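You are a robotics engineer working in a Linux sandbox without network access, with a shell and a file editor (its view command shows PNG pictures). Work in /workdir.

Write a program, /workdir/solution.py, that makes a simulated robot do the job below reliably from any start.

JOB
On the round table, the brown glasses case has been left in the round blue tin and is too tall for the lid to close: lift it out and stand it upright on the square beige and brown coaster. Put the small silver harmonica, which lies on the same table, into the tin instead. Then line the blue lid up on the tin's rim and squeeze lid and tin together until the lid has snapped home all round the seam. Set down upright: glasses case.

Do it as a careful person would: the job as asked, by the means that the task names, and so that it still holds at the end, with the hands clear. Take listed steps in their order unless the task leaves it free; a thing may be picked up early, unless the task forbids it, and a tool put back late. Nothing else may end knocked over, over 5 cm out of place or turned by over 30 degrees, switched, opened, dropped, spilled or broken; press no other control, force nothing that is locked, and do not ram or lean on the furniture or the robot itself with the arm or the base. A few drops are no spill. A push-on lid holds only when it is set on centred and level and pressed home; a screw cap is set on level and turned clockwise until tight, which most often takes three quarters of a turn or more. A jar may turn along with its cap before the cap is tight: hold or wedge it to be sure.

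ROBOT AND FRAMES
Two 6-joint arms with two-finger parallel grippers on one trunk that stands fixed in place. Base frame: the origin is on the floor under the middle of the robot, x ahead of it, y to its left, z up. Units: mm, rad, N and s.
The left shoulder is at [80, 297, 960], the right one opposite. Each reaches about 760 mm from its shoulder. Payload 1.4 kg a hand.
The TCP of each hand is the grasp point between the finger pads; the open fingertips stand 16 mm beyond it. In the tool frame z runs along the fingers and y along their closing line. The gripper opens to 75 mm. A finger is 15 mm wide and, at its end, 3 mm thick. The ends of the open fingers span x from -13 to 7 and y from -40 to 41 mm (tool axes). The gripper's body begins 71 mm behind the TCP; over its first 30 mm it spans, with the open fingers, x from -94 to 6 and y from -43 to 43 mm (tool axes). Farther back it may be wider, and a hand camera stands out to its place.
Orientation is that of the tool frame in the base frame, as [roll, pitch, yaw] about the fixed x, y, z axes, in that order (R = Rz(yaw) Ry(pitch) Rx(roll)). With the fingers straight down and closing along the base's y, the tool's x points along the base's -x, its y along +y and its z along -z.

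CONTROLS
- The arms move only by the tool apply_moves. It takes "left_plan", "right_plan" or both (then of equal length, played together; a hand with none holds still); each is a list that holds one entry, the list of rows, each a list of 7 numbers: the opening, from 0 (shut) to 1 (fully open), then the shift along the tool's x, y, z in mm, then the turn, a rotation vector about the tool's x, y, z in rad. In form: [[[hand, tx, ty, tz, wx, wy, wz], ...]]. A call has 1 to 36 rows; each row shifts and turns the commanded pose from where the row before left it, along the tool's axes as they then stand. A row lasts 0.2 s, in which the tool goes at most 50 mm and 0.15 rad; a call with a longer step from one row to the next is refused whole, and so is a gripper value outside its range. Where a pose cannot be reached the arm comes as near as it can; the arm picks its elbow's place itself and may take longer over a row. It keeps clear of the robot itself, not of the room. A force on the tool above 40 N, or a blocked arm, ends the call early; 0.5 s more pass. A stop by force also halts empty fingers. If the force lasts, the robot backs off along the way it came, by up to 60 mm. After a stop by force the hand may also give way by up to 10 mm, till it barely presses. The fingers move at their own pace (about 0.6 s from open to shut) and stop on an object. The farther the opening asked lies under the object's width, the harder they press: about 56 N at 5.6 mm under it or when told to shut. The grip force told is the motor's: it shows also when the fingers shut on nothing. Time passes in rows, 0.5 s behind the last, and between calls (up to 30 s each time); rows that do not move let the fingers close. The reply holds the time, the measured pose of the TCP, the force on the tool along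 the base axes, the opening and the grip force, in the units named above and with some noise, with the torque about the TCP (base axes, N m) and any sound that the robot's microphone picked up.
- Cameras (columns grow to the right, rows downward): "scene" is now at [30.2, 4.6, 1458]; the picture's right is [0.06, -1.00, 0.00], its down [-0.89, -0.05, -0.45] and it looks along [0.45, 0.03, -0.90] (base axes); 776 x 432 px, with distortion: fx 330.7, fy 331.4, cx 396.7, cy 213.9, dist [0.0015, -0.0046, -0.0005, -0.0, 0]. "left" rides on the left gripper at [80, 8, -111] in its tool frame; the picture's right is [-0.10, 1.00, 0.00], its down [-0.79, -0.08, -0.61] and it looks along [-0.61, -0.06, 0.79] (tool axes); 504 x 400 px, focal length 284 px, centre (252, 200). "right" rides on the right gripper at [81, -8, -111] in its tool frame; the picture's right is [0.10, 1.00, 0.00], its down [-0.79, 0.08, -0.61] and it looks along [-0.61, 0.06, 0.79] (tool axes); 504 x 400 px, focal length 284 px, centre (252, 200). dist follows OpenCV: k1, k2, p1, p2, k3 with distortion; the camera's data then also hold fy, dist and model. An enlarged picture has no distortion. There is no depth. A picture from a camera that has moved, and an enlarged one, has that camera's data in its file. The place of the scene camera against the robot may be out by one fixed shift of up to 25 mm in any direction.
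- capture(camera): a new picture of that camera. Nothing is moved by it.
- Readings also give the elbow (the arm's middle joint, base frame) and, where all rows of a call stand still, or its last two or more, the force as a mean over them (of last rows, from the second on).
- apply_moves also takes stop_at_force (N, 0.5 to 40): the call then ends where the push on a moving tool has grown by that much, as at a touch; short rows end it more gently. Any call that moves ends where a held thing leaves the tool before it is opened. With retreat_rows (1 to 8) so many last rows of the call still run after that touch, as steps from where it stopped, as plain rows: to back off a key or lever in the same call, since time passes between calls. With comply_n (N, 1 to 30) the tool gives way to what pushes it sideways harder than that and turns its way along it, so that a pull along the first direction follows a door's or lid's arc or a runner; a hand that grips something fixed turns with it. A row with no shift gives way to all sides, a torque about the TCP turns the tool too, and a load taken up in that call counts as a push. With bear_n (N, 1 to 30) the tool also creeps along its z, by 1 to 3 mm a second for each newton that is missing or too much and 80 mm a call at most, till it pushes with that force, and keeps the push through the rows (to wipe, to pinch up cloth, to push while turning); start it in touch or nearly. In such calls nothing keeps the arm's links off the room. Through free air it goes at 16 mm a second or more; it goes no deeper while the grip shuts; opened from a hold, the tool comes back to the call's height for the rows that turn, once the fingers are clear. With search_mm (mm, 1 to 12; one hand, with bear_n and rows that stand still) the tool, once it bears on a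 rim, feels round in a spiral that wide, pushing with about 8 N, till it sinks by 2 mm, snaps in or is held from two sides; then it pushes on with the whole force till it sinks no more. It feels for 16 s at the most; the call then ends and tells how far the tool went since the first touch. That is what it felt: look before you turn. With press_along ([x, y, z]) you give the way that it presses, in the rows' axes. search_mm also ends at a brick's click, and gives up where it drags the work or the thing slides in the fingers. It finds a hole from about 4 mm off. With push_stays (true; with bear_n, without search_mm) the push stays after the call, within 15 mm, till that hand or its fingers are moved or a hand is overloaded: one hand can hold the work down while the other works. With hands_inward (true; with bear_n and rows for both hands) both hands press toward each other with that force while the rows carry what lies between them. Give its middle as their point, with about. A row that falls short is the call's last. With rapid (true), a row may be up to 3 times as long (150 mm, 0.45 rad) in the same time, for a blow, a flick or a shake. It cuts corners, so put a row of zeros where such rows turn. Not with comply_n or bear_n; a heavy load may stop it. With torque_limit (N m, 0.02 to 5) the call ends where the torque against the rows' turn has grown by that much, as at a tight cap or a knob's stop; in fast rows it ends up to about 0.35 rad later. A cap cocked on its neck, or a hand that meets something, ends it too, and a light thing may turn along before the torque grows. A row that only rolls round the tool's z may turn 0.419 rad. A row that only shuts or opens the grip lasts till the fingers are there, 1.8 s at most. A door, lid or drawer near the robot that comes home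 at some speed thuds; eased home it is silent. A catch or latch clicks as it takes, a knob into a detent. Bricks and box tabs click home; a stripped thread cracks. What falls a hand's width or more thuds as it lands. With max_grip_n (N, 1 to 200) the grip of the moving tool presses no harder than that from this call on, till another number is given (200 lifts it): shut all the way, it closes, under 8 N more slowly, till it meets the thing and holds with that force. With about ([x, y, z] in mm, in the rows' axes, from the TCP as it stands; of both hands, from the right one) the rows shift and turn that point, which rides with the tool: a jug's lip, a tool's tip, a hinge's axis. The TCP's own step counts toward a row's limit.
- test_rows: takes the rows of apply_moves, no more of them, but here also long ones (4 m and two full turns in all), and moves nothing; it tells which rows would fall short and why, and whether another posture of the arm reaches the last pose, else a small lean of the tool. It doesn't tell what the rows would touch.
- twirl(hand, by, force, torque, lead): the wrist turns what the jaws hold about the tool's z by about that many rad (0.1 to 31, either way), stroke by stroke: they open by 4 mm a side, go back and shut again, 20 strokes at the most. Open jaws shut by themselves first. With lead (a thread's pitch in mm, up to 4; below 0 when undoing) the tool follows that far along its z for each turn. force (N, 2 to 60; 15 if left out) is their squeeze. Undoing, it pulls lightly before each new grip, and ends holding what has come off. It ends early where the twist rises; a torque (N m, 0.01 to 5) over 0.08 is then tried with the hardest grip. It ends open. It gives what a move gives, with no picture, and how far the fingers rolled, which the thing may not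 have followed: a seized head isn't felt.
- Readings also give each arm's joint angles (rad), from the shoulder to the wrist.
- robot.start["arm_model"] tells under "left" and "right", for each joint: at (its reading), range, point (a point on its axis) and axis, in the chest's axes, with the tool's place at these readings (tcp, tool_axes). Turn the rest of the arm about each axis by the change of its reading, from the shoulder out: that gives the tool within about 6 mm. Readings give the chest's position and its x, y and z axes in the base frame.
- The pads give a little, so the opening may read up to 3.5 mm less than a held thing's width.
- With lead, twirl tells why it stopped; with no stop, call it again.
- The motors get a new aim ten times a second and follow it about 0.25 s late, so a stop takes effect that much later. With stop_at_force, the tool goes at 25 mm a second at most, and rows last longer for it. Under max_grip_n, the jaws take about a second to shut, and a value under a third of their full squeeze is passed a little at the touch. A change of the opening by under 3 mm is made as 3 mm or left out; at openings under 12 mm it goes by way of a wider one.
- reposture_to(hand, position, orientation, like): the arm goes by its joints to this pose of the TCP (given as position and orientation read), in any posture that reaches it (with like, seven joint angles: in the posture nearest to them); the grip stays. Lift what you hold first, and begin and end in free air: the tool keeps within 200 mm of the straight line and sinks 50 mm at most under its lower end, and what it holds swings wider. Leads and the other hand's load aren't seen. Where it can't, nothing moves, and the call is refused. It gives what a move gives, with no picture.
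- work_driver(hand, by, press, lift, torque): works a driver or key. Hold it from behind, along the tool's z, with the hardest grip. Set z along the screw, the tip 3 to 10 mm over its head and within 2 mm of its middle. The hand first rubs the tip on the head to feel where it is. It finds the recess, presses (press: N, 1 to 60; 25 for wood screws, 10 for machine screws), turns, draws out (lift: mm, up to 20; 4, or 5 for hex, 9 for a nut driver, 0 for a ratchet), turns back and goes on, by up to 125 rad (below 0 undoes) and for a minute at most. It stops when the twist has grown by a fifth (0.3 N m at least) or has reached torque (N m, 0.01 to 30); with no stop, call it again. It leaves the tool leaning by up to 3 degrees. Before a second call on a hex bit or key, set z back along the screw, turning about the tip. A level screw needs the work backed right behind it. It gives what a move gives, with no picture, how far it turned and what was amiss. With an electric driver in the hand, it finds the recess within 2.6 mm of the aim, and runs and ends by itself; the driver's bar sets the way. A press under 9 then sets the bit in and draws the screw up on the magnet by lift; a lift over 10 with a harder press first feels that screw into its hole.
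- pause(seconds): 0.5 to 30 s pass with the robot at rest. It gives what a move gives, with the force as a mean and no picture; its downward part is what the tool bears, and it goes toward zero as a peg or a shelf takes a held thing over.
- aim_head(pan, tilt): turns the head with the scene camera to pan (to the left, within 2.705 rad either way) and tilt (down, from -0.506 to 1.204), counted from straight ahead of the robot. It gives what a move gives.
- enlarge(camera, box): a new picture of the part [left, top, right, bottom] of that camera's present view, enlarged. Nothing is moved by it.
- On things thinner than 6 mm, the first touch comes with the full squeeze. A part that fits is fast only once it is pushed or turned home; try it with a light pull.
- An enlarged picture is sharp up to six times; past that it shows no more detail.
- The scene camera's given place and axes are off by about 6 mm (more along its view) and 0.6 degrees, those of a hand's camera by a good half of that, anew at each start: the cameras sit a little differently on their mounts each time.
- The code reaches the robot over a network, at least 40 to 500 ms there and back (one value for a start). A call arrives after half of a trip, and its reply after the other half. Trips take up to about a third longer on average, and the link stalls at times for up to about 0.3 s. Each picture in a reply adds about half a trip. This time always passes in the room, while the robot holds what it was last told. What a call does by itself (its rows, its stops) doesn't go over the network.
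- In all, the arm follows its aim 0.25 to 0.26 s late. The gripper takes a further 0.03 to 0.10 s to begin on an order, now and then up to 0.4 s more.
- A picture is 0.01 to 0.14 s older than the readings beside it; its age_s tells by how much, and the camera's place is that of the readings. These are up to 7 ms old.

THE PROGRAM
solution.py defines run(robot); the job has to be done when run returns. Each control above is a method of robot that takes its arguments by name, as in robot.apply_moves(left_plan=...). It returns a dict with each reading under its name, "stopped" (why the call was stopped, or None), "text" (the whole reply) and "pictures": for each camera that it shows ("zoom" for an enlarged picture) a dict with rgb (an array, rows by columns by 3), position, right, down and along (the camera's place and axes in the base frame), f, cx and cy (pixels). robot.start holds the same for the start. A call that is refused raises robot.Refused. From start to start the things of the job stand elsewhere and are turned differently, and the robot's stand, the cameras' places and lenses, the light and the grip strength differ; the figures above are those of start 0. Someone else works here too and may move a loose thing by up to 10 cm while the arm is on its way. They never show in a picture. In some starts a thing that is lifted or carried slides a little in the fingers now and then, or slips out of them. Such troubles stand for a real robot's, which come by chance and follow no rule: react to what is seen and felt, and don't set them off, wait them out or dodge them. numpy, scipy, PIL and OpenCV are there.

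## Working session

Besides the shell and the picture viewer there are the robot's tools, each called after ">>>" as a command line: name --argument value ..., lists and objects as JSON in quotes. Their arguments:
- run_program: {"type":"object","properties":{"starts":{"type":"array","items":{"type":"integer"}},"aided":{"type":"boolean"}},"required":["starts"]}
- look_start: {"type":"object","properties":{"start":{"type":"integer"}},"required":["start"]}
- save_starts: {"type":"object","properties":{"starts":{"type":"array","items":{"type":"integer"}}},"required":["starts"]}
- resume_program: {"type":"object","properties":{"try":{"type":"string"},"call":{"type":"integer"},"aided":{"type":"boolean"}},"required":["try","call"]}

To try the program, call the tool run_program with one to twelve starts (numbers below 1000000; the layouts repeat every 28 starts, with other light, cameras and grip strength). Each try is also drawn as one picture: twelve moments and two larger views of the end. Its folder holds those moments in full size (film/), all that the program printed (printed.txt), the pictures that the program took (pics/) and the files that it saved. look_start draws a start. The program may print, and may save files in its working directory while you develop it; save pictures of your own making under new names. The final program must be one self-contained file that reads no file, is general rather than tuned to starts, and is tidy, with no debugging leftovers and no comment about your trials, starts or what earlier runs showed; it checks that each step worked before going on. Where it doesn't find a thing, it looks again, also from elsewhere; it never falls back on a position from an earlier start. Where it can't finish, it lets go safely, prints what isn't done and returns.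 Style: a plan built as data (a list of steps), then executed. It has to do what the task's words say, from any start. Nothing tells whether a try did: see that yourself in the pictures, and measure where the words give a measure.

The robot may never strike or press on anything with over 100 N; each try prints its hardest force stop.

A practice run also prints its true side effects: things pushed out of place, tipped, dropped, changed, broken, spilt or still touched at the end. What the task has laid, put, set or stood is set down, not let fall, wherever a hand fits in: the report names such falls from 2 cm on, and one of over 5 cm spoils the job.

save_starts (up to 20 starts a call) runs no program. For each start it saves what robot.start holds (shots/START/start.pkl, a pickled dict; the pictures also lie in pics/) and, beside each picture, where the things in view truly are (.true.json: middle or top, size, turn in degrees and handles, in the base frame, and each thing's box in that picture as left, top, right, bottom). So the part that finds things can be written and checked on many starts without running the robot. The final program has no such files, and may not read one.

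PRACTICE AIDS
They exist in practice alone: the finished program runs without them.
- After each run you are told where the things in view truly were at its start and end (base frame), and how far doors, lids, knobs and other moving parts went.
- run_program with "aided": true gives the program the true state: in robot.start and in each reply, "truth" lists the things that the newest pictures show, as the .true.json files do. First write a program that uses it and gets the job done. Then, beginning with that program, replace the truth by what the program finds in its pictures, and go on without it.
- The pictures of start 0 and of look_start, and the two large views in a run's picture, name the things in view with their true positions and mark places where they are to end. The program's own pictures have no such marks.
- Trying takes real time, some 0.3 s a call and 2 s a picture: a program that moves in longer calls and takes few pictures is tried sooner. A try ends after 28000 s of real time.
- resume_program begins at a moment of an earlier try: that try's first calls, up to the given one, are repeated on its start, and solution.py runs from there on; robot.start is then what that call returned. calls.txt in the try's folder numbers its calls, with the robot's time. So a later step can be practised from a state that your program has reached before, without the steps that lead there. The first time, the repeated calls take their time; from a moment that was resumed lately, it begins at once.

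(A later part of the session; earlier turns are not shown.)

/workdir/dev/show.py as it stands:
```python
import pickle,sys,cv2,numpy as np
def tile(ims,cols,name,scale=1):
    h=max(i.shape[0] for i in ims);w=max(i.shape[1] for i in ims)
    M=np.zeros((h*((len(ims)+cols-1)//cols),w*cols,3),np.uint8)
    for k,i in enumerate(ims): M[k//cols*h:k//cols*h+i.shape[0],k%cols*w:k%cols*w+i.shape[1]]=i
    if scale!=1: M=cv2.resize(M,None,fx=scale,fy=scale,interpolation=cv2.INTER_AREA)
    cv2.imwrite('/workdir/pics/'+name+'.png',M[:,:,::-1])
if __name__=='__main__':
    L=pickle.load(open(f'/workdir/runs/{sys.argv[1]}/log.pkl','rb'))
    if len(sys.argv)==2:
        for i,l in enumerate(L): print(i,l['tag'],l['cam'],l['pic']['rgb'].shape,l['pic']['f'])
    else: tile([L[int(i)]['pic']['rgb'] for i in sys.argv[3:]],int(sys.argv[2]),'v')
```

>>> run_program --starts '[0,1,2,5,6,8,9,12,19,21]' --aided true

```text
start 0: the program ran to its end; ended at 56 s after 45 calls; force stops 0; side effects: none; picture: runs/005_start0/film.png
truly, at the start (base frame, mm): glasses case middle [480.0, 230.0, 709.0], turned 90.0 degrees; coaster middle [615.0, 120.0, 662.0], turned 90.0 degrees; harmonica middle [627.0, -46.0, 670.0], turned -169.0 degrees; biscuit tin top [480.0, 230.0, 664.0], turned 90.0 degrees; biscuit tin middle [480.0, 230.0, 702.0], turned 90.0 degrees; lid middle [440.0, 20.0, 677.0], turned 90.0 degrees; controller piano sixth a key middle [270.0, 512.0, 758.0], slid to -0.0 (shut 0.0, open 10.0); controller piano sixth b key middle [295.0, 514.0, 758.0], slid to -0.0 (shut 0.0, open 10.0); controller piano sixth g key middle [245.0, 509.0, 758.0], slid to -0.0 (shut 0.0, open 10.0); controller piano seventh c key middle [314.0, 517.0, 758.0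], slid to -0.0 (shut 0.0, open 10.0); controller piano sixth f key middle [220.0, 507.0, 758.0], slid to -0.0 (shut 0.0, open 10.0); controller piano seventh d key middle [340.0, 519.0, 758.0], slid to -0.0 (shut 0.0, open 10.0); controller piano sixth e key middle [201.0, 507.0, 758.0], slid to -0.0 (shut 0.0, open 10.0); controller piano seventh e key middle [365.0, 521.0, 758.0], slid to -0.0 (shut 0.0, open 10.0); controller piano sixth d key middle [175.0, 505.0, 758.0], slid to -0.0 (shut 0.0, open 10.0); controller piano seventh f key middle [385.0, 521.0, 758.0], slid to -0.0 (shut 0.0, open 10.0)
truly, at the end (base frame, mm): glasses case middle [480.0, 230.0, 709.0], turned 90.0 degrees; coaster middle [615.0, 120.0, 662.0], turned 90.0 degrees; harmonica middle [627.0, -46.0, 670.0], turned -169.0 degrees; biscuit tin top [480.0, 230.0, 664.0], turned 90.0 degrees; biscuit tin middle [480.0, 230.0, 702.0], turned 90.0 degrees; controller piano sixth g key middle [245.0, 509.0, 758.0], slid to -0.0 (shut 0.0, open 10.0); controller piano sixth a key middle [270.0, 512.0, 758.0], slid to -0.0 (shut 0.0, open 10.0); controller piano sixth b key middle [295.0, 514.0, 758.0], slid to -0.0 (shut 0.0, open 10.0); controller piano sixth a sharp key middle [281.0, 548.0, 770.0], slid to -0.0 (shut 0.0, open 10.0); controller piano seventh c key middle [314.0, 517.0, 758.0], slid to -0.0 (shut 0.0, open 10.0); controller piano seventh c sharp key middle [323.0, 552.0, 770.0], slid to -0.0 (shut 0.0, open 10.0); controller piano seventh d key middle [340.0, 519.0, 758.0], slid to -0.0 (shut 0.0, open 10.0); controller piano seventh d sharp key middle [351.0, 554.0, 770.0], slid to -0.0 (shut 0.0, open 10.0); controller piano seventh e key middle [365.0, 521.0, 758.0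], slid to -0.0 (shut 0.0, open 10.0); controller piano seventh f key middle [385.0, 521.0, 758.0], slid to -0.0 (shut 0.0, open 10.0); controller piano seventh f sharp key middle [393.0, 558.0, 770.0], slid to -0.0 (shut 0.0, open 10.0)
truly, parts that move: controller piano sixth a key slides from 0 (shut) to 10 (open) mm: -0 at the start, -0 to -0 on the way, -0 at the end; controller piano sixth b key slides from 0 (shut) to 10 (open) mm: -0 at the start, -0 to -0 on the way, -0 at the end; controller piano sixth g key slides from 0 (shut) to 10 (open) mm: -0 at the start, -0 to -0 on the way, -0 at the end; controller piano seventh c key slides from 0 (shut) to 10 (open) mm: -0 at the start, -0 to -0 on the way, -0 at the end; controller piano sixth f key slides from 0 (shut) to 10 (open) mm: -0 at the start, -0 to -0 on the way, -0 at the end; controller piano seventh d key slides from 0 (shut) to 10 (open) mm: -0 at the start, -0 to -0 on the way, -0 at the end; controller piano sixth e key slides from 0 (shut) to 10 (open) mm: -0 at the start, -0 to -0 on the way, -0 at the end; controller piano seventh e key slides from 0 (shut) to 10 (open) mm: -0 at the start, -0 to -0 on the way, -0 at the end

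start 1: the program ran to its end; ended at 45 s after 45 calls; force stops 0; side effects: none; picture: runs/005_start1/film.png
truly, at the start (base frame, mm): glasses case middle [430.0, 280.0, 709.0], turned 90.0 degrees; coaster middle [565.0, 170.0, 662.0], turned 90.0 degrees; harmonica middle [561.0, 68.0, 670.0], turned 32.0 degrees; biscuit tin top [430.0, 280.0, 664.0], turned 90.0 degrees; biscuit tin middle [430.0, 280.0, 702.0], turned 90.0 degrees; lid middle [390.0, 70.0, 677.0], turned 90.0 degrees; controller piano seventh d key middle [290.0, 569.0, 758.0], slid to -0.0 (shut 0.0, open 10.0); controller piano seventh e key middle [316.0, 571.0, 758.0], slid to -0.0 (shut 0.0, open 10.0); controller piano seventh f key middle [335.0, 571.0, 758.0], slid to -0.0 (shut 0.0, open 10.0); controller piano seventh c key middle [264.0, 566.0, 758.0], slid to -0.0 (shut 0.0, open 10.0); controller piano sixth b key middle [246.0, 564.0, 758.0], slid to -0.0 (shut 0.0, open 10.0); controller piano seventh g key middle [360.0, 574.0, 758.0], slid to -0.0 (shut 0.0, open 10.0); controller piano sixth a key middle [220.0, 561.0, 758.0], slid to -0.0 (shut 0.0, open 10.0); controller piano seventh a key middle [385.0, 576.0, 758.0], slid to -0.0 (shut 0.0, open 10.0); controller piano seventh d sharp key middle [301.0, 604.0, 770.0], slid to -0.0 (shut 0.0, open 10.0); controller piano sixth g key middle [195.0, 559.0, 758.0], slid to -0.0 (shut 0.0, open 10.0)
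truly, at the end (base frame, mm): glasses case middle [430.0, 280.0, 709.0], turned 90.0 degrees; coaster middle [565.0, 170.0, 662.0], turned 90.0 degrees; harmonica middle [561.0, 68.0, 670.0], turned 32.0 degrees; biscuit tin middle [430.0, 280.0, 702.0], turned 90.0 degrees; controller piano sixth b key middle [246.0, 564.0, 758.0], slid to -0.0 (shut 0.0, open 10.0); controller piano sixth a key middle [220.0, 561.0, 758.0], slid to -0.0 (shut 0.0, open 10.0); controller piano seventh c key middle [264.0, 566.0, 758.0], slid to -0.0 (shut 0.0, open 10.0); controller piano seventh d key middle [290.0, 569.0, 758.0], slid to -0.0 (shut 0.0, open 10.0); controller piano seventh e key middle [316.0, 571.0, 758.0], slid to -0.0 (shut 0.0, open 10.0); controller piano seventh c sharp key middle [273.0, 601.0, 770.0], slid to -0.0 (shut 0.0, open 10.0); controller piano seventh f key middle [335.0, 571.0, 758.0], slid to -0.0 (shut 0.0, open 10.0); controller piano seventh d sharp key middle [301.0, 604.0, 770.0], slid to -0.0 (shut 0.0, open 10.0); controller piano seventh g key middle [360.0, 574.0, 758.0], slid to -0.0 (shut 0.0, open 10.0); controller piano seventh f sharp key middle [343.0, 607.0, 770.0], slid to -0.0 (shut 0.0, open 10.0); lid middle [390.0, 70.0, 677.0], turned 90.0 degrees; controller piano seventh a key middle [385.0, 576.0, 758.0], slid to -0.0 (shut 0.0, open 10.0)
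truly, parts that move: controller piano seventh d key slides from 0 (shut) to 10 (open) mm: -0 at the start, -0 to -0 on the way, -0 at the end; controller piano seventh e key slides from 0 (shut) to 10 (open) mm: -0 at the start, -0 to -0 on the way, -0 at the end; controller piano seventh f key slides from 0 (shut) to 10 (open) mm: -0 at the start, -0 to -0 on the way, -0 at the end; controller piano seventh c key slides from 0 (shut) to 10 (open) mm: -0 at the start, -0 to -0 on the way, -0 at the end; controller piano sixth b key slides from 0 (shut) to 10 (open) mm: -0 at the start, -0 to -0 on the way, -0 at the end; controller piano seventh g key slides from 0 (shut) to 10 (open) mm: -0 at the start, -0 to -0 on the way, -0 at the end; controller piano sixth a key slides from 0 (shut) to 10 (open) mm: -0 at the start, -0 to -0 on the way, -0 at the end; controller piano seventh a key slides from 0 (shut) to 10 (open) mm: -0 at the start, -0 to -0 on the way, -0 at the end

start 2: the program ran to its end; ended at 46 s after 45 calls; force stops 0; side effects: none; picture: runs/005_start2/film.png
truly, at the start (base frame, mm): glasses case middle [380.0, 280.0, 709.0], turned 90.0 degrees; coaster middle [515.0, 170.0, 662.0], turned 90.0 degrees; harmonica middle [595.0, 17.0, 670.0], turned 73.0 degrees; biscuit tin top [380.0, 280.0, 664.0], turned 90.0 degrees; biscuit tin middle [380.0, 280.0, 702.0], turned 90.0 degrees; controller piano seventh b key middle [360.0, 578.0, 758.0], slid to -0.0 (shut 0.0, open 10.0); controller piano seventh a key middle [335.0, 576.0, 758.0], slid to -0.0 (shut 0.0, open 10.0); controller piano seventh g key middle [310.0, 574.0, 758.0], slid to -0.0 (shut 0.0, open 10.0); controller piano eighth c key middle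 [380.0, 589.0, 758.0], slid to -0.0 (shut 0.0, open 10.0); controller piano seventh f key middle [284.0, 571.0, 758.0], slid to -0.0 (shut 0.0, open 10.0); controller piano seventh e key middle [265.0, 571.0, 758.0], slid to -0.0 (shut 0.0, open 10.0); controller piano seventh a sharp key middle [346.0, 612.0, 770.0], slid to -0.0 (shut 0.0, open 10.0); controller piano seventh g sharp key middle [319.0, 610.0, 770.0], slid to -0.0 (shut 0.0, open 10.0); lid middle [340.0, 70.0, 677.0], turned 90.0 degrees; stand magnifier middle [570.0, 310.0, 733.0], turned 82.0 degrees; controller piano sixth b key middle [195.0, 564.0, 758.0], slid to -0.0 (shut 0.0, open 10.0)
truly, at the end (base frame, mm): glasses case middle [380.0, 280.0, 709.0], turned 90.0 degrees; coaster middle [515.0, 170.0, 662.0], turned 90.0 degrees; harmonica middle [595.0, 17.0, 670.0], turned 73.0 degrees; biscuit tin middle [380.0, 280.0, 702.0], turned 90.0 degrees; controller piano seventh e key middle [265.0, 571.0, 758.0], slid to -0.0 (shut 0.0, open 10.0); controller piano seventh f key middle [284.0, 571.0, 758.0], slid to -0.0 (shut 0.0, open 10.0); controller piano seventh g key middle [310.0, 574.0, 758.0], slid to -0.0 (shut 0.0, open 10.0); lid middle [340.0, 70.0, 677.0], turned 90.0 degrees; controller piano seventh a key middle [335.0, 576.0, 758.0], slid to -0.0 (shut 0.0, open 10.0); controller piano seventh g sharp key middle [319.0, 610.0, 770.0], slid to -0.0 (shut 0.0, open 10.0); controller piano seventh b key middle [360.0, 578.0, 758.0], slid to -0.0 (shut 0.0, open 10.0); controller piano seventh a sharp key middle [346.0, 612.0, 770.0], slid to -0.0 (shut 0.0, open 10.0); controller piano eighth c key middle [380.0, 589.0, 758.0], slid to -0.0 (shut 0.0, open 10.0); stand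 magnifier middle [570.0, 310.0, 733.0], turned 82.0 degrees
truly, parts that move: controller piano seventh b key slides from 0 (shut) to 10 (open) mm: -0 at the start, -0 to -0 on the way, -0 at the end; controller piano seventh a key slides from 0 (shut) to 10 (open) mm: -0 at the start, -0 to -0 on the way, -0 at the end; controller piano seventh g key slides from 0 (shut) to 10 (open) mm: -0 at the start, -0 to -0 on the way, -0 at the end; controller piano eighth c key slides from 0 (shut) to 10 (open) mm: -0 at the start, -0 to -0 on the way, -0 at the end; controller piano seventh f key slides from 0 (shut) to 10 (open) mm: -0 at the start, -0 to -0 on the way, -0 at the end; controller piano seventh e key slides from 0 (shut) to 10 (open) mm: -0 at the start, -0 to -0 on the way, -0 at the end; controller piano seventh a sharp key slides from 0 (shut) to 10 (open) mm: -0 at the start, -0 to -0 on the way, -0 at the end; controller piano seventh g sharp key slides from 0 (shut) to 10 (open) mm: -0 at the start, -0 to -0 on the way, -0 at the end

start 5: the program ran to its end; ended at 59 s after 45 calls; force stops 0; side effects: none; picture: runs/005_start5/film.png
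truly, at the start (base frame, mm): glasses case middle [480.0, 280.0, 709.0], turned 90.0 degrees; coaster middle [615.0, 170.0, 662.0], turned 90.0 degrees; harmonica middle [677.0, 17.0, 670.0], turned 60.0 degrees; biscuit tin top [480.0, 280.0, 664.0], turned 90.0 degrees; biscuit tin middle [480.0, 280.0, 702.0], turned 90.0 degrees; lid middle [440.0, 70.0, 677.0], turned 90.0 degrees; controller piano seventh d key middle [340.0, 569.0, 758.0], slid to -0.0 (shut 0.0, open 10.0); controller piano seventh c key middle [314.0, 567.0, 758.0], slid to -0.0 (shut 0.0, open 10.0); controller piano sixth b key middle [295.0, 564.0, 758.0], slid to -0.0 (shut 0.0, open 10.0); controller piano seventh e key middle [365.0, 571.0, 758.0], slid to -0.0 (shut 0.0, open 10.0); controller piano seventh f key middle [384.0, 571.0, 758.0], slid to -0.0 (shut 0.0, open 10.0); controller piano sixth a key middle [270.0, 562.0, 758.0], slid to -0.0 (shut 0.0, open 10.0); controller piano seventh g key middle [410.0, 574.0, 758.0], slid to -0.0 (shut 0.0, open 10.0); controller piano sixth g key middle [245.0, 559.0, 758.0], slid to -0.0 (shut 0.0, open 10.0); controller piano seventh a key middle [435.0, 576.0, 758.0], slid to -0.0 (shut 0.0, open 10.0); controller piano sixth f key middle [220.0, 557.0, 758.0], slid to -0.0 (shut 0.0, open 10.0)
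truly, at the end (base frame, mm): glasses case middle [480.0, 280.0, 709.0], turned 90.0 degrees; coaster middle [615.0, 170.0, 662.0], turned 90.0 degrees; harmonica middle [677.0, 17.0, 670.0], turned 60.0 degrees; biscuit tin middle [480.0, 280.0, 702.0], turned 90.0 degrees; controller piano sixth g key middle [245.0, 559.0, 758.0], slid to -0.0 (shut 0.0, open 10.0); controller piano sixth a key middle [270.0, 562.0, 758.0], slid to -0.0 (shut 0.0, open 10.0); controller piano sixth b key middle [295.0, 564.0, 758.0], slid to -0.0 (shut 0.0, open 10.0); controller piano seventh c key middle [314.0, 567.0, 758.0], slid to -0.0 (shut 0.0, open 10.0); controller piano sixth a sharp key middle [281.0, 598.0, 770.0], slid to -0.0 (shut 0.0, open 10.0); controller piano seventh d key middle [340.0, 569.0, 758.0], slid to -0.0 (shut 0.0, open 10.0); controller piano seventh c sharp key middle [323.0, 602.0, 770.0], slid to -0.0 (shut 0.0, open 10.0); controller piano seventh e key middle [365.0, 571.0, 758.0], slid to -0.0 (shut 0.0, open 10.0); controller piano seventh d sharp key middle [351.0, 604.0, 770.0], slid to -0.0 (shut 0.0, open 10.0); controller piano seventh f key middle [384.0, 571.0, 758.0], slid to -0.0 (shut 0.0, open 10.0); lid middle [440.0, 70.0, 677.0], turned 90.0 degrees; controller piano seventh g key middle [410.0, 574.0, 758.0], slid to -0.0 (shut 0.0, open 10.0)
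truly, parts that move: controller piano seventh d key slides from 0 (shut) to 10 (open) mm: -0 at the start, -0 to -0 on the way, -0 at the end; controller piano seventh c key slides from 0 (shut) to 10 (open) mm: -0 at the start, -0 to -0 on the way, -0 at the end; controller piano sixth b key slides from 0 (shut) to 10 (open) mm: -0 at the start, -0 to -0 on the way, -0 at the end; controller piano seventh e key slides from 0 (shut) to 10 (open) mm: -0 at the start, -0 to -0 on the way, -0 at the end; controller piano seventh f key slides from 0 (shut) to 10 (open) mm: -0 at the start, -0 to -0 on the way, -0 at the end; controller piano sixth a key slides from 0 (shut) to 10 (open) mm: -0 at the start, -0 to -0 on the way, -0 at the end; controller piano seventh g key slides from 0 (shut) to 10 (open) mm: -0 at the start, -0 to -0 on the way, -0 at the end; controller piano sixth g key slides from 0 (shut) to 10 (open) mm: -0 at the start, -0 to -0 on the way, -0 at the end

start 6: the program ran to its end; ended at 57 s after 45 calls; force stops 0; side effects: none; picture: runs/005_start6/film.png
truly, at the start (base frame, mm): glasses case middle [430.0, 230.0, 709.0], turned 90.0 degrees; coaster middle [565.0, 120.0, 662.0], turned 90.0 degrees; harmonica middle [571.0, 3.0, 670.0], turned -95.0 degrees; biscuit tin top [430.0, 230.0, 664.0], turned 90.0 degrees; biscuit tin middle [430.0, 230.0, 702.0], turned 90.0 degrees; lid middle [390.0, 20.0, 677.0], turned 90.0 degrees; controller piano sixth b key middle [245.0, 514.0, 758.0], slid to -0.0 (shut 0.0, open 10.0); controller piano seventh c key middle [264.0, 517.0, 758.0], slid to -0.0 (shut 0.0, open 10.0); controller piano seventh d key middle [290.0, 519.0, 758.0], slid to -0.0 (shut 0.0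, open 10.0); controller piano sixth a key middle [220.0, 512.0, 758.0], slid to -0.0 (shut 0.0, open 10.0); controller piano seventh e key middle [315.0, 521.0, 758.0], slid to -0.0 (shut 0.0, open 10.0); controller piano seventh f key middle [335.0, 521.0, 758.0], slid to -0.0 (shut 0.0, open 10.0); controller piano sixth g key middle [195.0, 509.0, 758.0], slid to -0.0 (shut 0.0, open 10.0); controller piano seventh g key middle [360.0, 524.0, 758.0], slid to -0.0 (shut 0.0, open 10.0); controller piano seventh a key middle [385.0, 526.0, 758.0], slid to -0.0 (shut 0.0, open 10.0); controller piano seventh c sharp key middle [273.0, 551.0, 770.0], slid to -0.0 (shut 0.0, open 10.0)
truly, at the end (base frame, mm): glasses case middle [430.0, 230.0, 709.0], turned 90.0 degrees; coaster middle [565.0, 120.0, 662.0], turned 90.0 degrees; harmonica middle [571.0, 3.0, 670.0], turned -95.0 degrees; biscuit tin middle [430.0, 230.0, 702.0], turned 90.0 degrees; controller piano sixth b key middle [245.0, 514.0, 758.0], slid to -0.0 (shut 0.0, open 10.0); controller piano sixth a key middle [220.0, 512.0, 758.0], slid to -0.0 (shut 0.0, open 10.0); controller piano seventh c key middle [264.0, 517.0, 758.0], slid to -0.0 (shut 0.0, open 10.0); controller piano sixth a sharp key middle [231.0, 548.0, 770.0], slid to -0.0 (shut 0.0, open 10.0); controller piano sixth g key middle [195.0, 509.0, 758.0], slid to -0.0 (shut 0.0, open 10.0); controller piano seventh d key middle [290.0, 519.0, 758.0], slid to -0.0 (shut 0.0, open 10.0); controller piano seventh c sharp key middle [273.0, 551.0, 770.0], slid to -0.0 (shut 0.0, open 10.0); controller piano seventh e key middle [315.0, 521.0, 758.0], slid to -0.0 (shut 0.0, open 10.0); controller piano seventh d sharp key middle [301.0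, 554.0, 770.0], slid to -0.0 (shut 0.0, open 10.0); controller piano seventh f key middle [335.0, 521.0, 758.0], slid to -0.0 (shut 0.0, open 10.0); controller piano seventh f sharp key middle [343.0, 558.0, 770.0], slid to -0.0 (shut 0.0, open 10.0); controller piano seventh g key middle [360.0, 524.0, 758.0], slid to -0.0 (shut 0.0, open 10.0)
truly, parts that move: controller piano sixth b key slides from 0 (shut) to 10 (open) mm: -0 at the start, -0 to -0 on the way, -0 at the end; controller piano seventh c key slides from 0 (shut) to 10 (open) mm: -0 at the start, -0 to -0 on the way, -0 at the end; controller piano seventh d key slides from 0 (shut) to 10 (open) mm: -0 at the start, -0 to -0 on the way, -0 at the end; controller piano sixth a key slides from 0 (shut) to 10 (open) mm: -0 at the start, -0 to -0 on the way, -0 at the end; controller piano seventh e key slides from 0 (shut) to 10 (open) mm: -0 at the start, -0 to -0 on the way, -0 at the end; controller piano seventh f key slides from 0 (shut) to 10 (open) mm: -0 at the start, -0 to -0 on the way, -0 at the end; controller piano sixth g key slides from 0 (shut) to 10 (open) mm: -0 at the start, -0 to -0 on the way, -0 at the end; controller piano seventh g key slides from 0 (shut) to 10 (open) mm: -0 at the start, -0 to -0 on the way, -0 at the end

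start 8: the program crashed; ended at 7 s after 5 calls; force stops 0; side effects: none; picture: runs/005_start8/film.png
truly, at the start (base frame, mm): glasses case middle [480.0, 230.0, 709.0], turned 90.0 degrees; coaster middle [615.0, 120.0, 662.0], turned 90.0 degrees; harmonica middle [651.0, -31.0, 670.0], turned -152.0 degrees; biscuit tin top [480.0, 230.0, 664.0], turned 90.0 degrees; biscuit tin middle [480.0, 230.0, 702.0], turned 90.0 degrees; controller piano seventh f key middle [385.0, 521.0, 758.0], slid to -0.0 (shut 0.0, open 10.0); controller piano seventh e key middle [366.0, 521.0, 758.0], slid to -0.0 (shut 0.0, open 10.0); controller piano seventh d key middle [340.0, 519.0, 758.0], slid to -0.0 (shut 0.0, open 10.0); controller piano seventh g key middle [410.0, 524.0, 758.0], slid to -0.0 (shut 0.0, open 10.0); controller piano seventh c key middle [314.0, 516.0, 758.0], slid to -0.0 (shut 0.0, open 10.0); controller piano sixth b key middle [296.0, 514.0, 758.0], slid to -0.0 (shut 0.0, open 10.0); controller piano seventh a key middle [435.0, 526.0, 758.0], slid to -0.0 (shut 0.0, open 10.0); controller piano seventh d sharp key middle [351.0, 554.0, 770.0], slid to -0.0 (shut 0.0, open 10.0); controller piano sixth a key middle [270.0, 511.0, 758.0], slid to -0.0 (shut 0.0, open 10.0); controller piano seventh f sharp key middle [393.0, 557.0, 770.0], slid to -0.0 (shut 0.0, open 10.0); controller piano seventh b key middle [460.0, 528.0, 758.0], slid to -0.0 (shut 0.0, open 10.0)
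truly, at the end (base frame, mm): glasses case middle [480.0, 230.0, 709.0], turned 90.0 degrees; coaster middle [615.0, 120.0, 662.0], turned 90.0 degrees; harmonica middle [651.0, -31.0, 670.0], turned -152.0 degrees; biscuit tin middle [480.0, 230.0, 702.0], turned 90.0 degrees; controller piano sixth g key middle [245.0, 509.0, 758.0], slid to -0.0 (shut 0.0, open 10.0); controller piano sixth a key middle [270.0, 511.0, 758.0], slid to -0.0 (shut 0.0, open 10.0); controller piano sixth f key middle [220.0, 507.0, 758.0], slid to -0.0 (shut 0.0, open 10.0); controller piano sixth g sharp key middle [255.0, 545.0, 770.0], slid to -0.0 (shut 0.0, open 10.0); controller piano sixth f sharp key middle [228.0, 543.0, 770.0], slid to -0.0 (shut 0.0, open 10.0); controller piano sixth e key middle [201.0, 507.0, 758.0], slid to -0.0 (shut 0.0, open 10.0); controller piano sixth b key middle [296.0, 514.0, 758.0], slid to -0.0 (shut 0.0, open 10.0); controller piano sixth a sharp key middle [281.0, 548.0, 770.0], slid to -0.0 (shut 0.0, open 10.0); controller piano seventh c key middle [314.0, 516.0, 758.0], slid to -0.0 (shut 0.0, open 10.0); controller piano sixth d sharp key middle [186.0, 539.0, 770.0], slid to -0.0 (shut 0.0, open 10.0); controller piano sixth d key middle [176.0, 504.0, 758.0], slid to -0.0 (shut 0.0, open 10.0); controller piano seventh c sharp key middle [323.0, 551.0, 770.0], slid to -0.0 (shut 0.0, open 10.0)
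truly, parts that move: controller piano seventh f key slides from 0 (shut) to 10 (open) mm: -0 at the start, -0 to -0 on the way, -0 at the end; controller piano seventh e key slides from 0 (shut) to 10 (open) mm: -0 at the start, -0 to -0 on the way, -0 at the end; controller piano seventh d key slides from 0 (shut) to 10 (open) mm: -0 at the start, -0 to -0 on the way, -0 at the end; controller piano seventh g key slides from 0 (shut) to 10 (open) mm: -0 at the start, -0 to -0 on the way, -0 at the end; controller piano seventh c key slides from 0 (shut) to 10 (open) mm: -0 at the start, -0 to -0 on the way, -0 at the end; controller piano sixth b key slides from 0 (shut) to 10 (open) mm: -0 at the start, -0 to -0 on the way, -0 at the end; controller piano seventh a key slides from 0 (shut) to 10 (open) mm: -0 at the start, -0 to -0 on the way, -0 at the end; controller piano seventh d sharp key slides from 0 (shut) to 10 (open) mm: -0 at the start, -0 to -0 on the way, -0 at the end
Traceback (most recent call last):
  File "solution.py", line 53, in run
    x.zoom('scene',sc,T['lid'],115,'lid')
                      ~^^^^^^^
KeyError: 'lid'

start 9: the program ran to its end; ended at 55 s after 45 calls; force stops 0; side effects: none; picture: runs/005_start9/film.png
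truly, at the start (base frame, mm): glasses case middle [430.0, 230.0, 709.0], turned 90.0 degrees; coaster middle [565.0, 120.0, 662.0], turned 90.0 degrees; harmonica middle [534.0, -59.0, 670.0], turned 75.0 degrees; biscuit tin top [430.0, 230.0, 664.0], turned 90.0 degrees; biscuit tin middle [430.0, 230.0, 702.0], turned 90.0 degrees; lid middle [390.0, 20.0, 677.0], turned 90.0 degrees; controller piano seventh d key middle [290.0, 519.0, 758.0], slid to -0.0 (shut 0.0, open 10.0); controller piano seventh e key middle [315.0, 521.0, 758.0], slid to -0.0 (shut 0.0, open 10.0); controller piano seventh c key middle [264.0, 517.0, 758.0], slid to -0.0 (shut 0.0, open 10.0); controller piano seventh f key middle [335.0, 521.0, 758.0], slid to -0.0 (shut 0.0, open 10.0); controller piano sixth b key middle [245.0, 514.0, 758.0], slid to -0.0 (shut 0.0, open 10.0); controller piano seventh g key middle [360.0, 524.0, 758.0], slid to -0.0 (shut 0.0, open 10.0); controller piano sixth a key middle [220.0, 512.0, 758.0], slid to -0.0 (shut 0.0, open 10.0); controller piano seventh a key middle [385.0, 526.0, 758.0], slid to -0.0 (shut 0.0, open 10.0); controller piano sixth g key middle [195.0, 509.0, 758.0], slid to -0.0 (shut 0.0, open 10.0); controller piano seventh b key middle [410.0, 528.0, 758.0], slid to -0.0 (shut 0.0, open 10.0)
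truly, at the end (base frame, mm): glasses case middle [430.0, 230.0, 709.0], turned 90.0 degrees; coaster middle [565.0, 120.0, 662.0], turned 90.0 degrees; harmonica middle [534.0, -59.0, 670.0], turned 75.0 degrees; biscuit tin middle [430.0, 230.0, 702.0], turned 90.0 degrees; controller piano sixth b key middle [245.0, 514.0, 758.0], slid to -0.0 (shut 0.0, open 10.0); controller piano sixth a key middle [220.0, 512.0, 758.0], slid to -0.0 (shut 0.0, open 10.0); controller piano seventh c key middle [264.0, 517.0, 758.0], slid to -0.0 (shut 0.0, open 10.0); controller piano sixth a sharp key middle [231.0, 548.0, 770.0], slid to -0.0 (shut 0.0, open 10.0); controller piano sixth g key middle [195.0, 509.0, 758.0], slid to -0.0 (shut 0.0, open 10.0); controller piano seventh c sharp key middle [273.0, 551.0, 770.0], slid to -0.0 (shut 0.0, open 10.0); controller piano seventh d key middle [290.0, 519.0, 758.0], slid to -0.0 (shut 0.0, open 10.0); controller piano seventh d sharp key middle [301.0, 554.0, 770.0], slid to -0.0 (shut 0.0, open 10.0); controller piano seventh e key middle [315.0, 521.0, 758.0], slid to -0.0 (shut 0.0, open 10.0); controller piano seventh f key middle [335.0, 521.0, 758.0], slid to -0.0 (shut 0.0, open 10.0); controller piano seventh f sharp key middle [343.0, 558.0, 770.0], slid to -0.0 (shut 0.0, open 10.0); controller piano seventh g key middle [360.0, 524.0, 758.0], slid to -0.0 (shut 0.0, open 10.0)
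truly, parts that move: controller piano seventh d key slides from 0 (shut) to 10 (open) mm: -0 at the start, -0 to -0 on the way, -0 at the end; controller piano seventh e key slides from 0 (shut) to 10 (open) mm: -0 at the start, -0 to -0 on the way, -0 at the end; controller piano seventh c key slides from 0 (shut) to 10 (open) mm: -0 at the start, -0 to -0 on the way, -0 at the end; controller piano seventh f key slides from 0 (shut) to 10 (open) mm: -0 at the start, -0 to -0 on the way, -0 at the end; controller piano sixth b key slides from 0 (shut) to 10 (open) mm: -0 at the start, -0 to -0 on the way, -0 at the end; controller piano seventh g key slides from 0 (shut) to 10 (open) mm: -0 at the start, -0 to -0 on the way, -0 at the end; controller piano sixth a key slides from 0 (shut) to 10 (open) mm: -0 at the start, -0 to -0 on the way, -0 at the end; controller piano seventh a key slides from 0 (shut) to 10 (open) mm: -0 at the start, -0 to -0 on the way, -0 at the end

start 12: the program ran to its end; ended at 60 s after 45 calls; force stops 0; side effects: none; picture: runs/005_start12/film.png
truly, at the start (base frame, mm): glasses case middle [480.0, 230.0, 709.0], turned 90.0 degrees; coaster middle [615.0, 120.0, 662.0], turned 90.0 degrees; harmonica middle [590.0, -28.0, 670.0], turned -86.0 degrees; biscuit tin top [480.0, 230.0, 664.0], turned 90.0 degrees; biscuit tin middle [480.0, 230.0, 702.0], turned 90.0 degrees; lid middle [440.0, 20.0, 677.0], turned 90.0 degrees; controller piano sixth b key middle [295.0, 514.0, 758.0], slid to -0.0 (shut 0.0, open 10.0); controller piano sixth a key middle [270.0, 512.0, 758.0], slid to -0.0 (shut 0.0, open 10.0); controller piano seventh c key middle [314.0, 517.0, 758.0], slid to -0.0 (shut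 0.0, open 10.0); controller piano sixth g key middle [245.0, 509.0, 758.0], slid to -0.0 (shut 0.0, open 10.0); controller piano seventh d key middle [340.0, 519.0, 758.0], slid to -0.0 (shut 0.0, open 10.0); controller piano sixth f key middle [220.0, 507.0, 758.0], slid to -0.0 (shut 0.0, open 10.0); controller piano seventh e key middle [365.0, 521.0, 758.0], slid to -0.0 (shut 0.0, open 10.0); controller piano sixth e key middle [201.0, 507.0, 758.0], slid to -0.0 (shut 0.0, open 10.0); controller piano seventh f key middle [385.0, 521.0, 758.0], slid to -0.0 (shut 0.0, open 10.0); controller piano sixth a sharp key middle [281.0, 548.0, 770.0], slid to -0.0 (shut 0.0, open 10.0)
truly, at the end (base frame, mm): glasses case middle [480.0, 230.0, 709.0], turned 90.0 degrees; coaster middle [615.0, 120.0, 662.0], turned 90.0 degrees; harmonica middle [590.0, -28.0, 670.0], turned -86.0 degrees; biscuit tin top [480.0, 230.0, 664.0], turned 90.0 degrees; biscuit tin middle [480.0, 230.0, 702.0], turned 90.0 degrees; controller piano sixth g key middle [245.0, 509.0, 758.0], slid to -0.0 (shut 0.0, open 10.0); controller piano sixth f key middle [220.0, 507.0, 758.0], slid to -0.0 (shut 0.0, open 10.0); controller piano sixth a key middle [270.0, 512.0, 758.0], slid to -0.0 (shut 0.0, open 10.0); controller piano sixth g sharp key middle [255.0, 545.0, 770.0], slid to -0.0 (shut 0.0, open 10.0); controller piano sixth b key middle [295.0, 514.0, 758.0], slid to -0.0 (shut 0.0, open 10.0); controller piano sixth a sharp key middle [281.0, 548.0, 770.0], slid to -0.0 (shut 0.0, open 10.0); controller piano seventh c key middle [314.0, 517.0, 758.0], slid to -0.0 (shut 0.0, open 10.0); controller piano seventh c sharp key middle [323.0, 552.0, 770.0], slid to -0.0 (shut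 0.0, open 10.0); controller piano seventh d key middle [340.0, 519.0, 758.0], slid to -0.0 (shut 0.0, open 10.0); controller piano seventh d sharp key middle [351.0, 554.0, 770.0], slid to -0.0 (shut 0.0, open 10.0); controller piano seventh e key middle [365.0, 521.0, 758.0], slid to -0.0 (shut 0.0, open 10.0)
truly, parts that move: controller piano sixth b key slides from 0 (shut) to 10 (open) mm: -0 at the start, -0 to -0 on the way, -0 at the end; controller piano sixth a key slides from 0 (shut) to 10 (open) mm: -0 at the start, -0 to -0 on the way, -0 at the end; controller piano seventh c key slides from 0 (shut) to 10 (open) mm: -0 at the start, -0 to -0 on the way, -0 at the end; controller piano sixth g key slides from 0 (shut) to 10 (open) mm: -0 at the start, -0 to -0 on the way, -0 at the end; controller piano seventh d key slides from 0 (shut) to 10 (open) mm: -0 at the start, -0 to -0 on the way, -0 at the end; controller piano sixth f key slides from 0 (shut) to 10 (open) mm: -0 at the start, -0 to -0 on the way, -0 at the end; controller piano seventh e key slides from 0 (shut) to 10 (open) mm: -0 at the start, -0 to -0 on the way, -0 at the end; controller piano sixth e key slides from 0 (shut) to 10 (open) mm: -0 at the start, -0 to -0 on the way, -0 at the end

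start 19: the program ran to its end; ended at 51 s after 45 calls; force stops 0; side effects: none; picture: runs/005_start19/film.png
truly, at the start (base frame, mm): glasses case middle [430.0, 280.0, 709.0], turned 90.0 degrees; coaster middle [565.0, 170.0, 662.0], turned 90.0 degrees; harmonica middle [566.0, 60.0, 670.0], turned -52.0 degrees; biscuit tin top [430.0, 280.0, 664.0], turned 90.0 degrees; biscuit tin middle [430.0, 280.0, 702.0], turned 90.0 degrees; lid middle [390.0, 70.0, 677.0], turned 90.0 degrees; controller piano seventh c key middle [264.0, 567.0, 758.0], slid to -0.0 (shut 0.0, open 10.0); controller piano seventh d key middle [290.0, 569.0, 758.0], slid to -0.0 (shut 0.0, open 10.0); controller piano sixth b key middle [245.0, 564.0, 758.0], slid to -0.0 (shut 0.0, open 10.0); controller piano seventh e key middle [315.0, 571.0, 758.0], slid to -0.0 (shut 0.0, open 10.0); controller piano seventh f key middle [334.0, 571.0, 758.0], slid to -0.0 (shut 0.0, open 10.0); controller piano sixth a key middle [220.0, 562.0, 758.0], slid to -0.0 (shut 0.0, open 10.0); controller piano seventh g key middle [360.0, 574.0, 758.0], slid to -0.0 (shut 0.0, open 10.0); controller piano sixth g key middle [195.0, 559.0, 758.0], slid to -0.0 (shut 0.0, open 10.0); controller piano seventh a key middle [385.0, 576.0, 758.0], slid to -0.0 (shut 0.0, open 10.0); controller piano seventh c sharp key middle [273.0, 601.0, 770.0], slid to -0.0 (shut 0.0, open 10.0)
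truly, at the end (base frame, mm): glasses case middle [430.0, 280.0, 709.0], turned 90.0 degrees; coaster middle [565.0, 170.0, 662.0], turned 90.0 degrees; harmonica middle [570.0, 3.0, 670.0], turned -52.0 degrees; biscuit tin middle [430.0, 280.0, 702.0], turned 90.0 degrees; controller piano seventh c key middle [264.0, 567.0, 758.0], slid to -0.0 (shut 0.0, open 10.0); controller piano seventh d key middle [290.0, 569.0, 758.0], slid to -0.0 (shut 0.0, open 10.0); controller piano seventh e key middle [315.0, 571.0, 758.0], slid to -0.0 (shut 0.0, open 10.0); controller piano seventh f key middle [334.0, 571.0, 758.0], slid to -0.0 (shut 0.0, open 10.0); controller piano seventh d sharp key middle [301.0, 604.0, 770.0], slid to -0.0 (shut 0.0, open 10.0); controller piano seventh g key middle [360.0, 574.0, 758.0], slid to -0.0 (shut 0.0, open 10.0); controller piano seventh f sharp key middle [343.0, 608.0, 770.0], slid to -0.0 (shut 0.0, open 10.0); lid middle [390.0, 70.0, 677.0], turned 90.0 degrees; controller piano seventh a key middle [385.0, 576.0, 758.0], slid to -0.0 (shut 0.0, open 10.0); controller piano seventh g sharp key middle [369.0, 610.0, 770.0], slid to -0.0 (shut 0.0, open 10.0); controller piano seventh b key middle [410.0, 578.0, 758.0], slid to -0.0 (shut 0.0, open 10.0); controller piano seventh a sharp key middle [396.0, 612.0, 770.0], slid to -0.0 (shut 0.0, open 10.0)
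truly, parts that move: controller piano seventh c key slides from 0 (shut) to 10 (open) mm: -0 at the start, -0 to -0 on the way, -0 at the end; controller piano seventh d key slides from 0 (shut) to 10 (open) mm: -0 at the start, -0 to -0 on the way, -0 at the end; controller piano sixth b key slides from 0 (shut) to 10 (open) mm: -0 at the start, -0 to -0 on the way, -0 at the end; controller piano seventh e key slides from 0 (shut) to 10 (open) mm: -0 at the start, -0 to -0 on the way, -0 at the end; controller piano seventh f key slides from 0 (shut) to 10 (open) mm: -0 at the start, -0 to -0 on the way, -0 at the end; controller piano sixth a key slides from 0 (shut) to 10 (open) mm: -0 at the start, -0 to -0 on the way, -0 at the end; controller piano seventh g key slides from 0 (shut) to 10 (open) mm: -0 at the start, -0 to -0 on the way, -0 at the end; controller piano sixth g key slides from 0 (shut) to 10 (open) mm: -0 at the start, -0 to -0 on the way, -0 at the end

start 21: the program ran to its end; ended at 60 s after 45 calls; force stops 0; side effects: none; picture: runs/005_start21/film.png
truly, at the start (base frame, mm): glasses case middle [480.0, 230.0, 709.0], turned 90.0 degrees; coaster middle [615.0, 120.0, 662.0], turned 90.0 degrees; harmonica middle [578.0, 7.0, 670.0], turned 102.0 degrees; biscuit tin top [480.0, 230.0, 664.0], turned 90.0 degrees; biscuit tin middle [480.0, 230.0, 702.0], turned 90.0 degrees; lid middle [440.0, 20.0, 677.0], turned 90.0 degrees; controller piano sixth a key middle [270.0, 512.0, 758.0], slid to -0.0 (shut 0.0, open 10.0); controller piano sixth g key middle [245.0, 509.0, 758.0], slid to -0.0 (shut 0.0, open 10.0); controller piano sixth b key middle [295.0, 514.0, 758.0], slid to -0.0 (shut 0.0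, open 10.0); controller piano sixth f key middle [220.0, 507.0, 758.0], slid to -0.0 (shut 0.0, open 10.0); controller piano seventh c key middle [314.0, 517.0, 758.0], slid to -0.0 (shut 0.0, open 10.0); controller piano sixth e key middle [201.0, 507.0, 758.0], slid to -0.0 (shut 0.0, open 10.0); controller piano seventh d key middle [340.0, 519.0, 758.0], slid to -0.0 (shut 0.0, open 10.0); controller piano sixth d key middle [175.0, 505.0, 758.0], slid to -0.0 (shut 0.0, open 10.0); controller piano seventh e key middle [365.0, 521.0, 758.0], slid to -0.0 (shut 0.0, open 10.0); controller piano sixth g sharp key middle [255.0, 545.0, 770.0], slid to -0.0 (shut 0.0, open 10.0)
truly, at the end (base frame, mm): glasses case middle [480.0, 230.0, 709.0], turned 90.0 degrees; coaster middle [615.0, 120.0, 662.0], turned 90.0 degrees; harmonica middle [578.0, 7.0, 670.0], turned 102.0 degrees; biscuit tin top [480.0, 230.0, 664.0], turned 90.0 degrees; biscuit tin middle [480.0, 230.0, 702.0], turned 90.0 degrees; controller piano sixth g key middle [245.0, 509.0, 758.0], slid to -0.0 (shut 0.0, open 10.0); controller piano sixth f key middle [220.0, 507.0, 758.0], slid to -0.0 (shut 0.0, open 10.0); controller piano sixth a key middle [270.0, 512.0, 758.0], slid to -0.0 (shut 0.0, open 10.0); controller piano sixth g sharp key middle [255.0, 545.0, 770.0], slid to -0.0 (shut 0.0, open 10.0); controller piano sixth b key middle [295.0, 514.0, 758.0], slid to -0.0 (shut 0.0, open 10.0); controller piano sixth a sharp key middle [281.0, 548.0, 770.0], slid to -0.0 (shut 0.0, open 10.0); controller piano seventh c key middle [314.0, 517.0, 758.0], slid to -0.0 (shut 0.0, open 10.0); controller piano seventh c sharp key middle [323.0, 552.0, 770.0], slid to -0.0 (shut 0.0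, open 10.0); controller piano seventh d key middle [340.0, 519.0, 758.0], slid to -0.0 (shut 0.0, open 10.0); controller piano seventh d sharp key middle [351.0, 554.0, 770.0], slid to -0.0 (shut 0.0, open 10.0); controller piano seventh e key middle [365.0, 521.0, 758.0], slid to -0.0 (shut 0.0, open 10.0)
truly, parts that move: controller piano sixth a key slides from 0 (shut) to 10 (open) mm: -0 at the start, -0 to -0 on the way, -0 at the end; controller piano sixth g key slides from 0 (shut) to 10 (open) mm: -0 at the start, -0 to -0 on the way, -0 at the end; controller piano sixth b key slides from 0 (shut) to 10 (open) mm: -0 at the start, -0 to -0 on the way, -0 at the end; controller piano sixth f key slides from 0 (shut) to 10 (open) mm: -0 at the start, -0 to -0 on the way, -0 at the end; controller piano seventh c key slides from 0 (shut) to 10 (open) mm: -0 at the start, -0 to -0 on the way, -0 at the end; controller piano sixth e key slides from 0 (shut) to 10 (open) mm: -0 at the start, -0 to -0 on the way, -0 at the end; controller piano seventh d key slides from 0 (shut) to 10 (open) mm: -0 at the start, -0 to -0 on the way, -0 at the end; controller piano sixth d key slides from 0 (shut) to 10 (open) mm: -0 at the start, -0 to -0 on the way, -0 at the end
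```

```bash
cd /workdir/dev && cat > s2.py <<'E'
import pickle,glob
from show import tile
Ls=[pickle.load(open(f,'rb')) for f in sorted(glob.glob('../runs/005_*/log.pkl'))]
tile([L[1]['pic']['rgb'][20:420,140:640] for L in Ls],3,'v')
tile([L[4]['pic']['rgb'][80:356,220:556] for L in Ls]+[L[5]['pic']['rgb'][80:356,220:556] for L in Ls[:3]],4,'v1')
E
python3 s2.py
```

```text
(no output)
```

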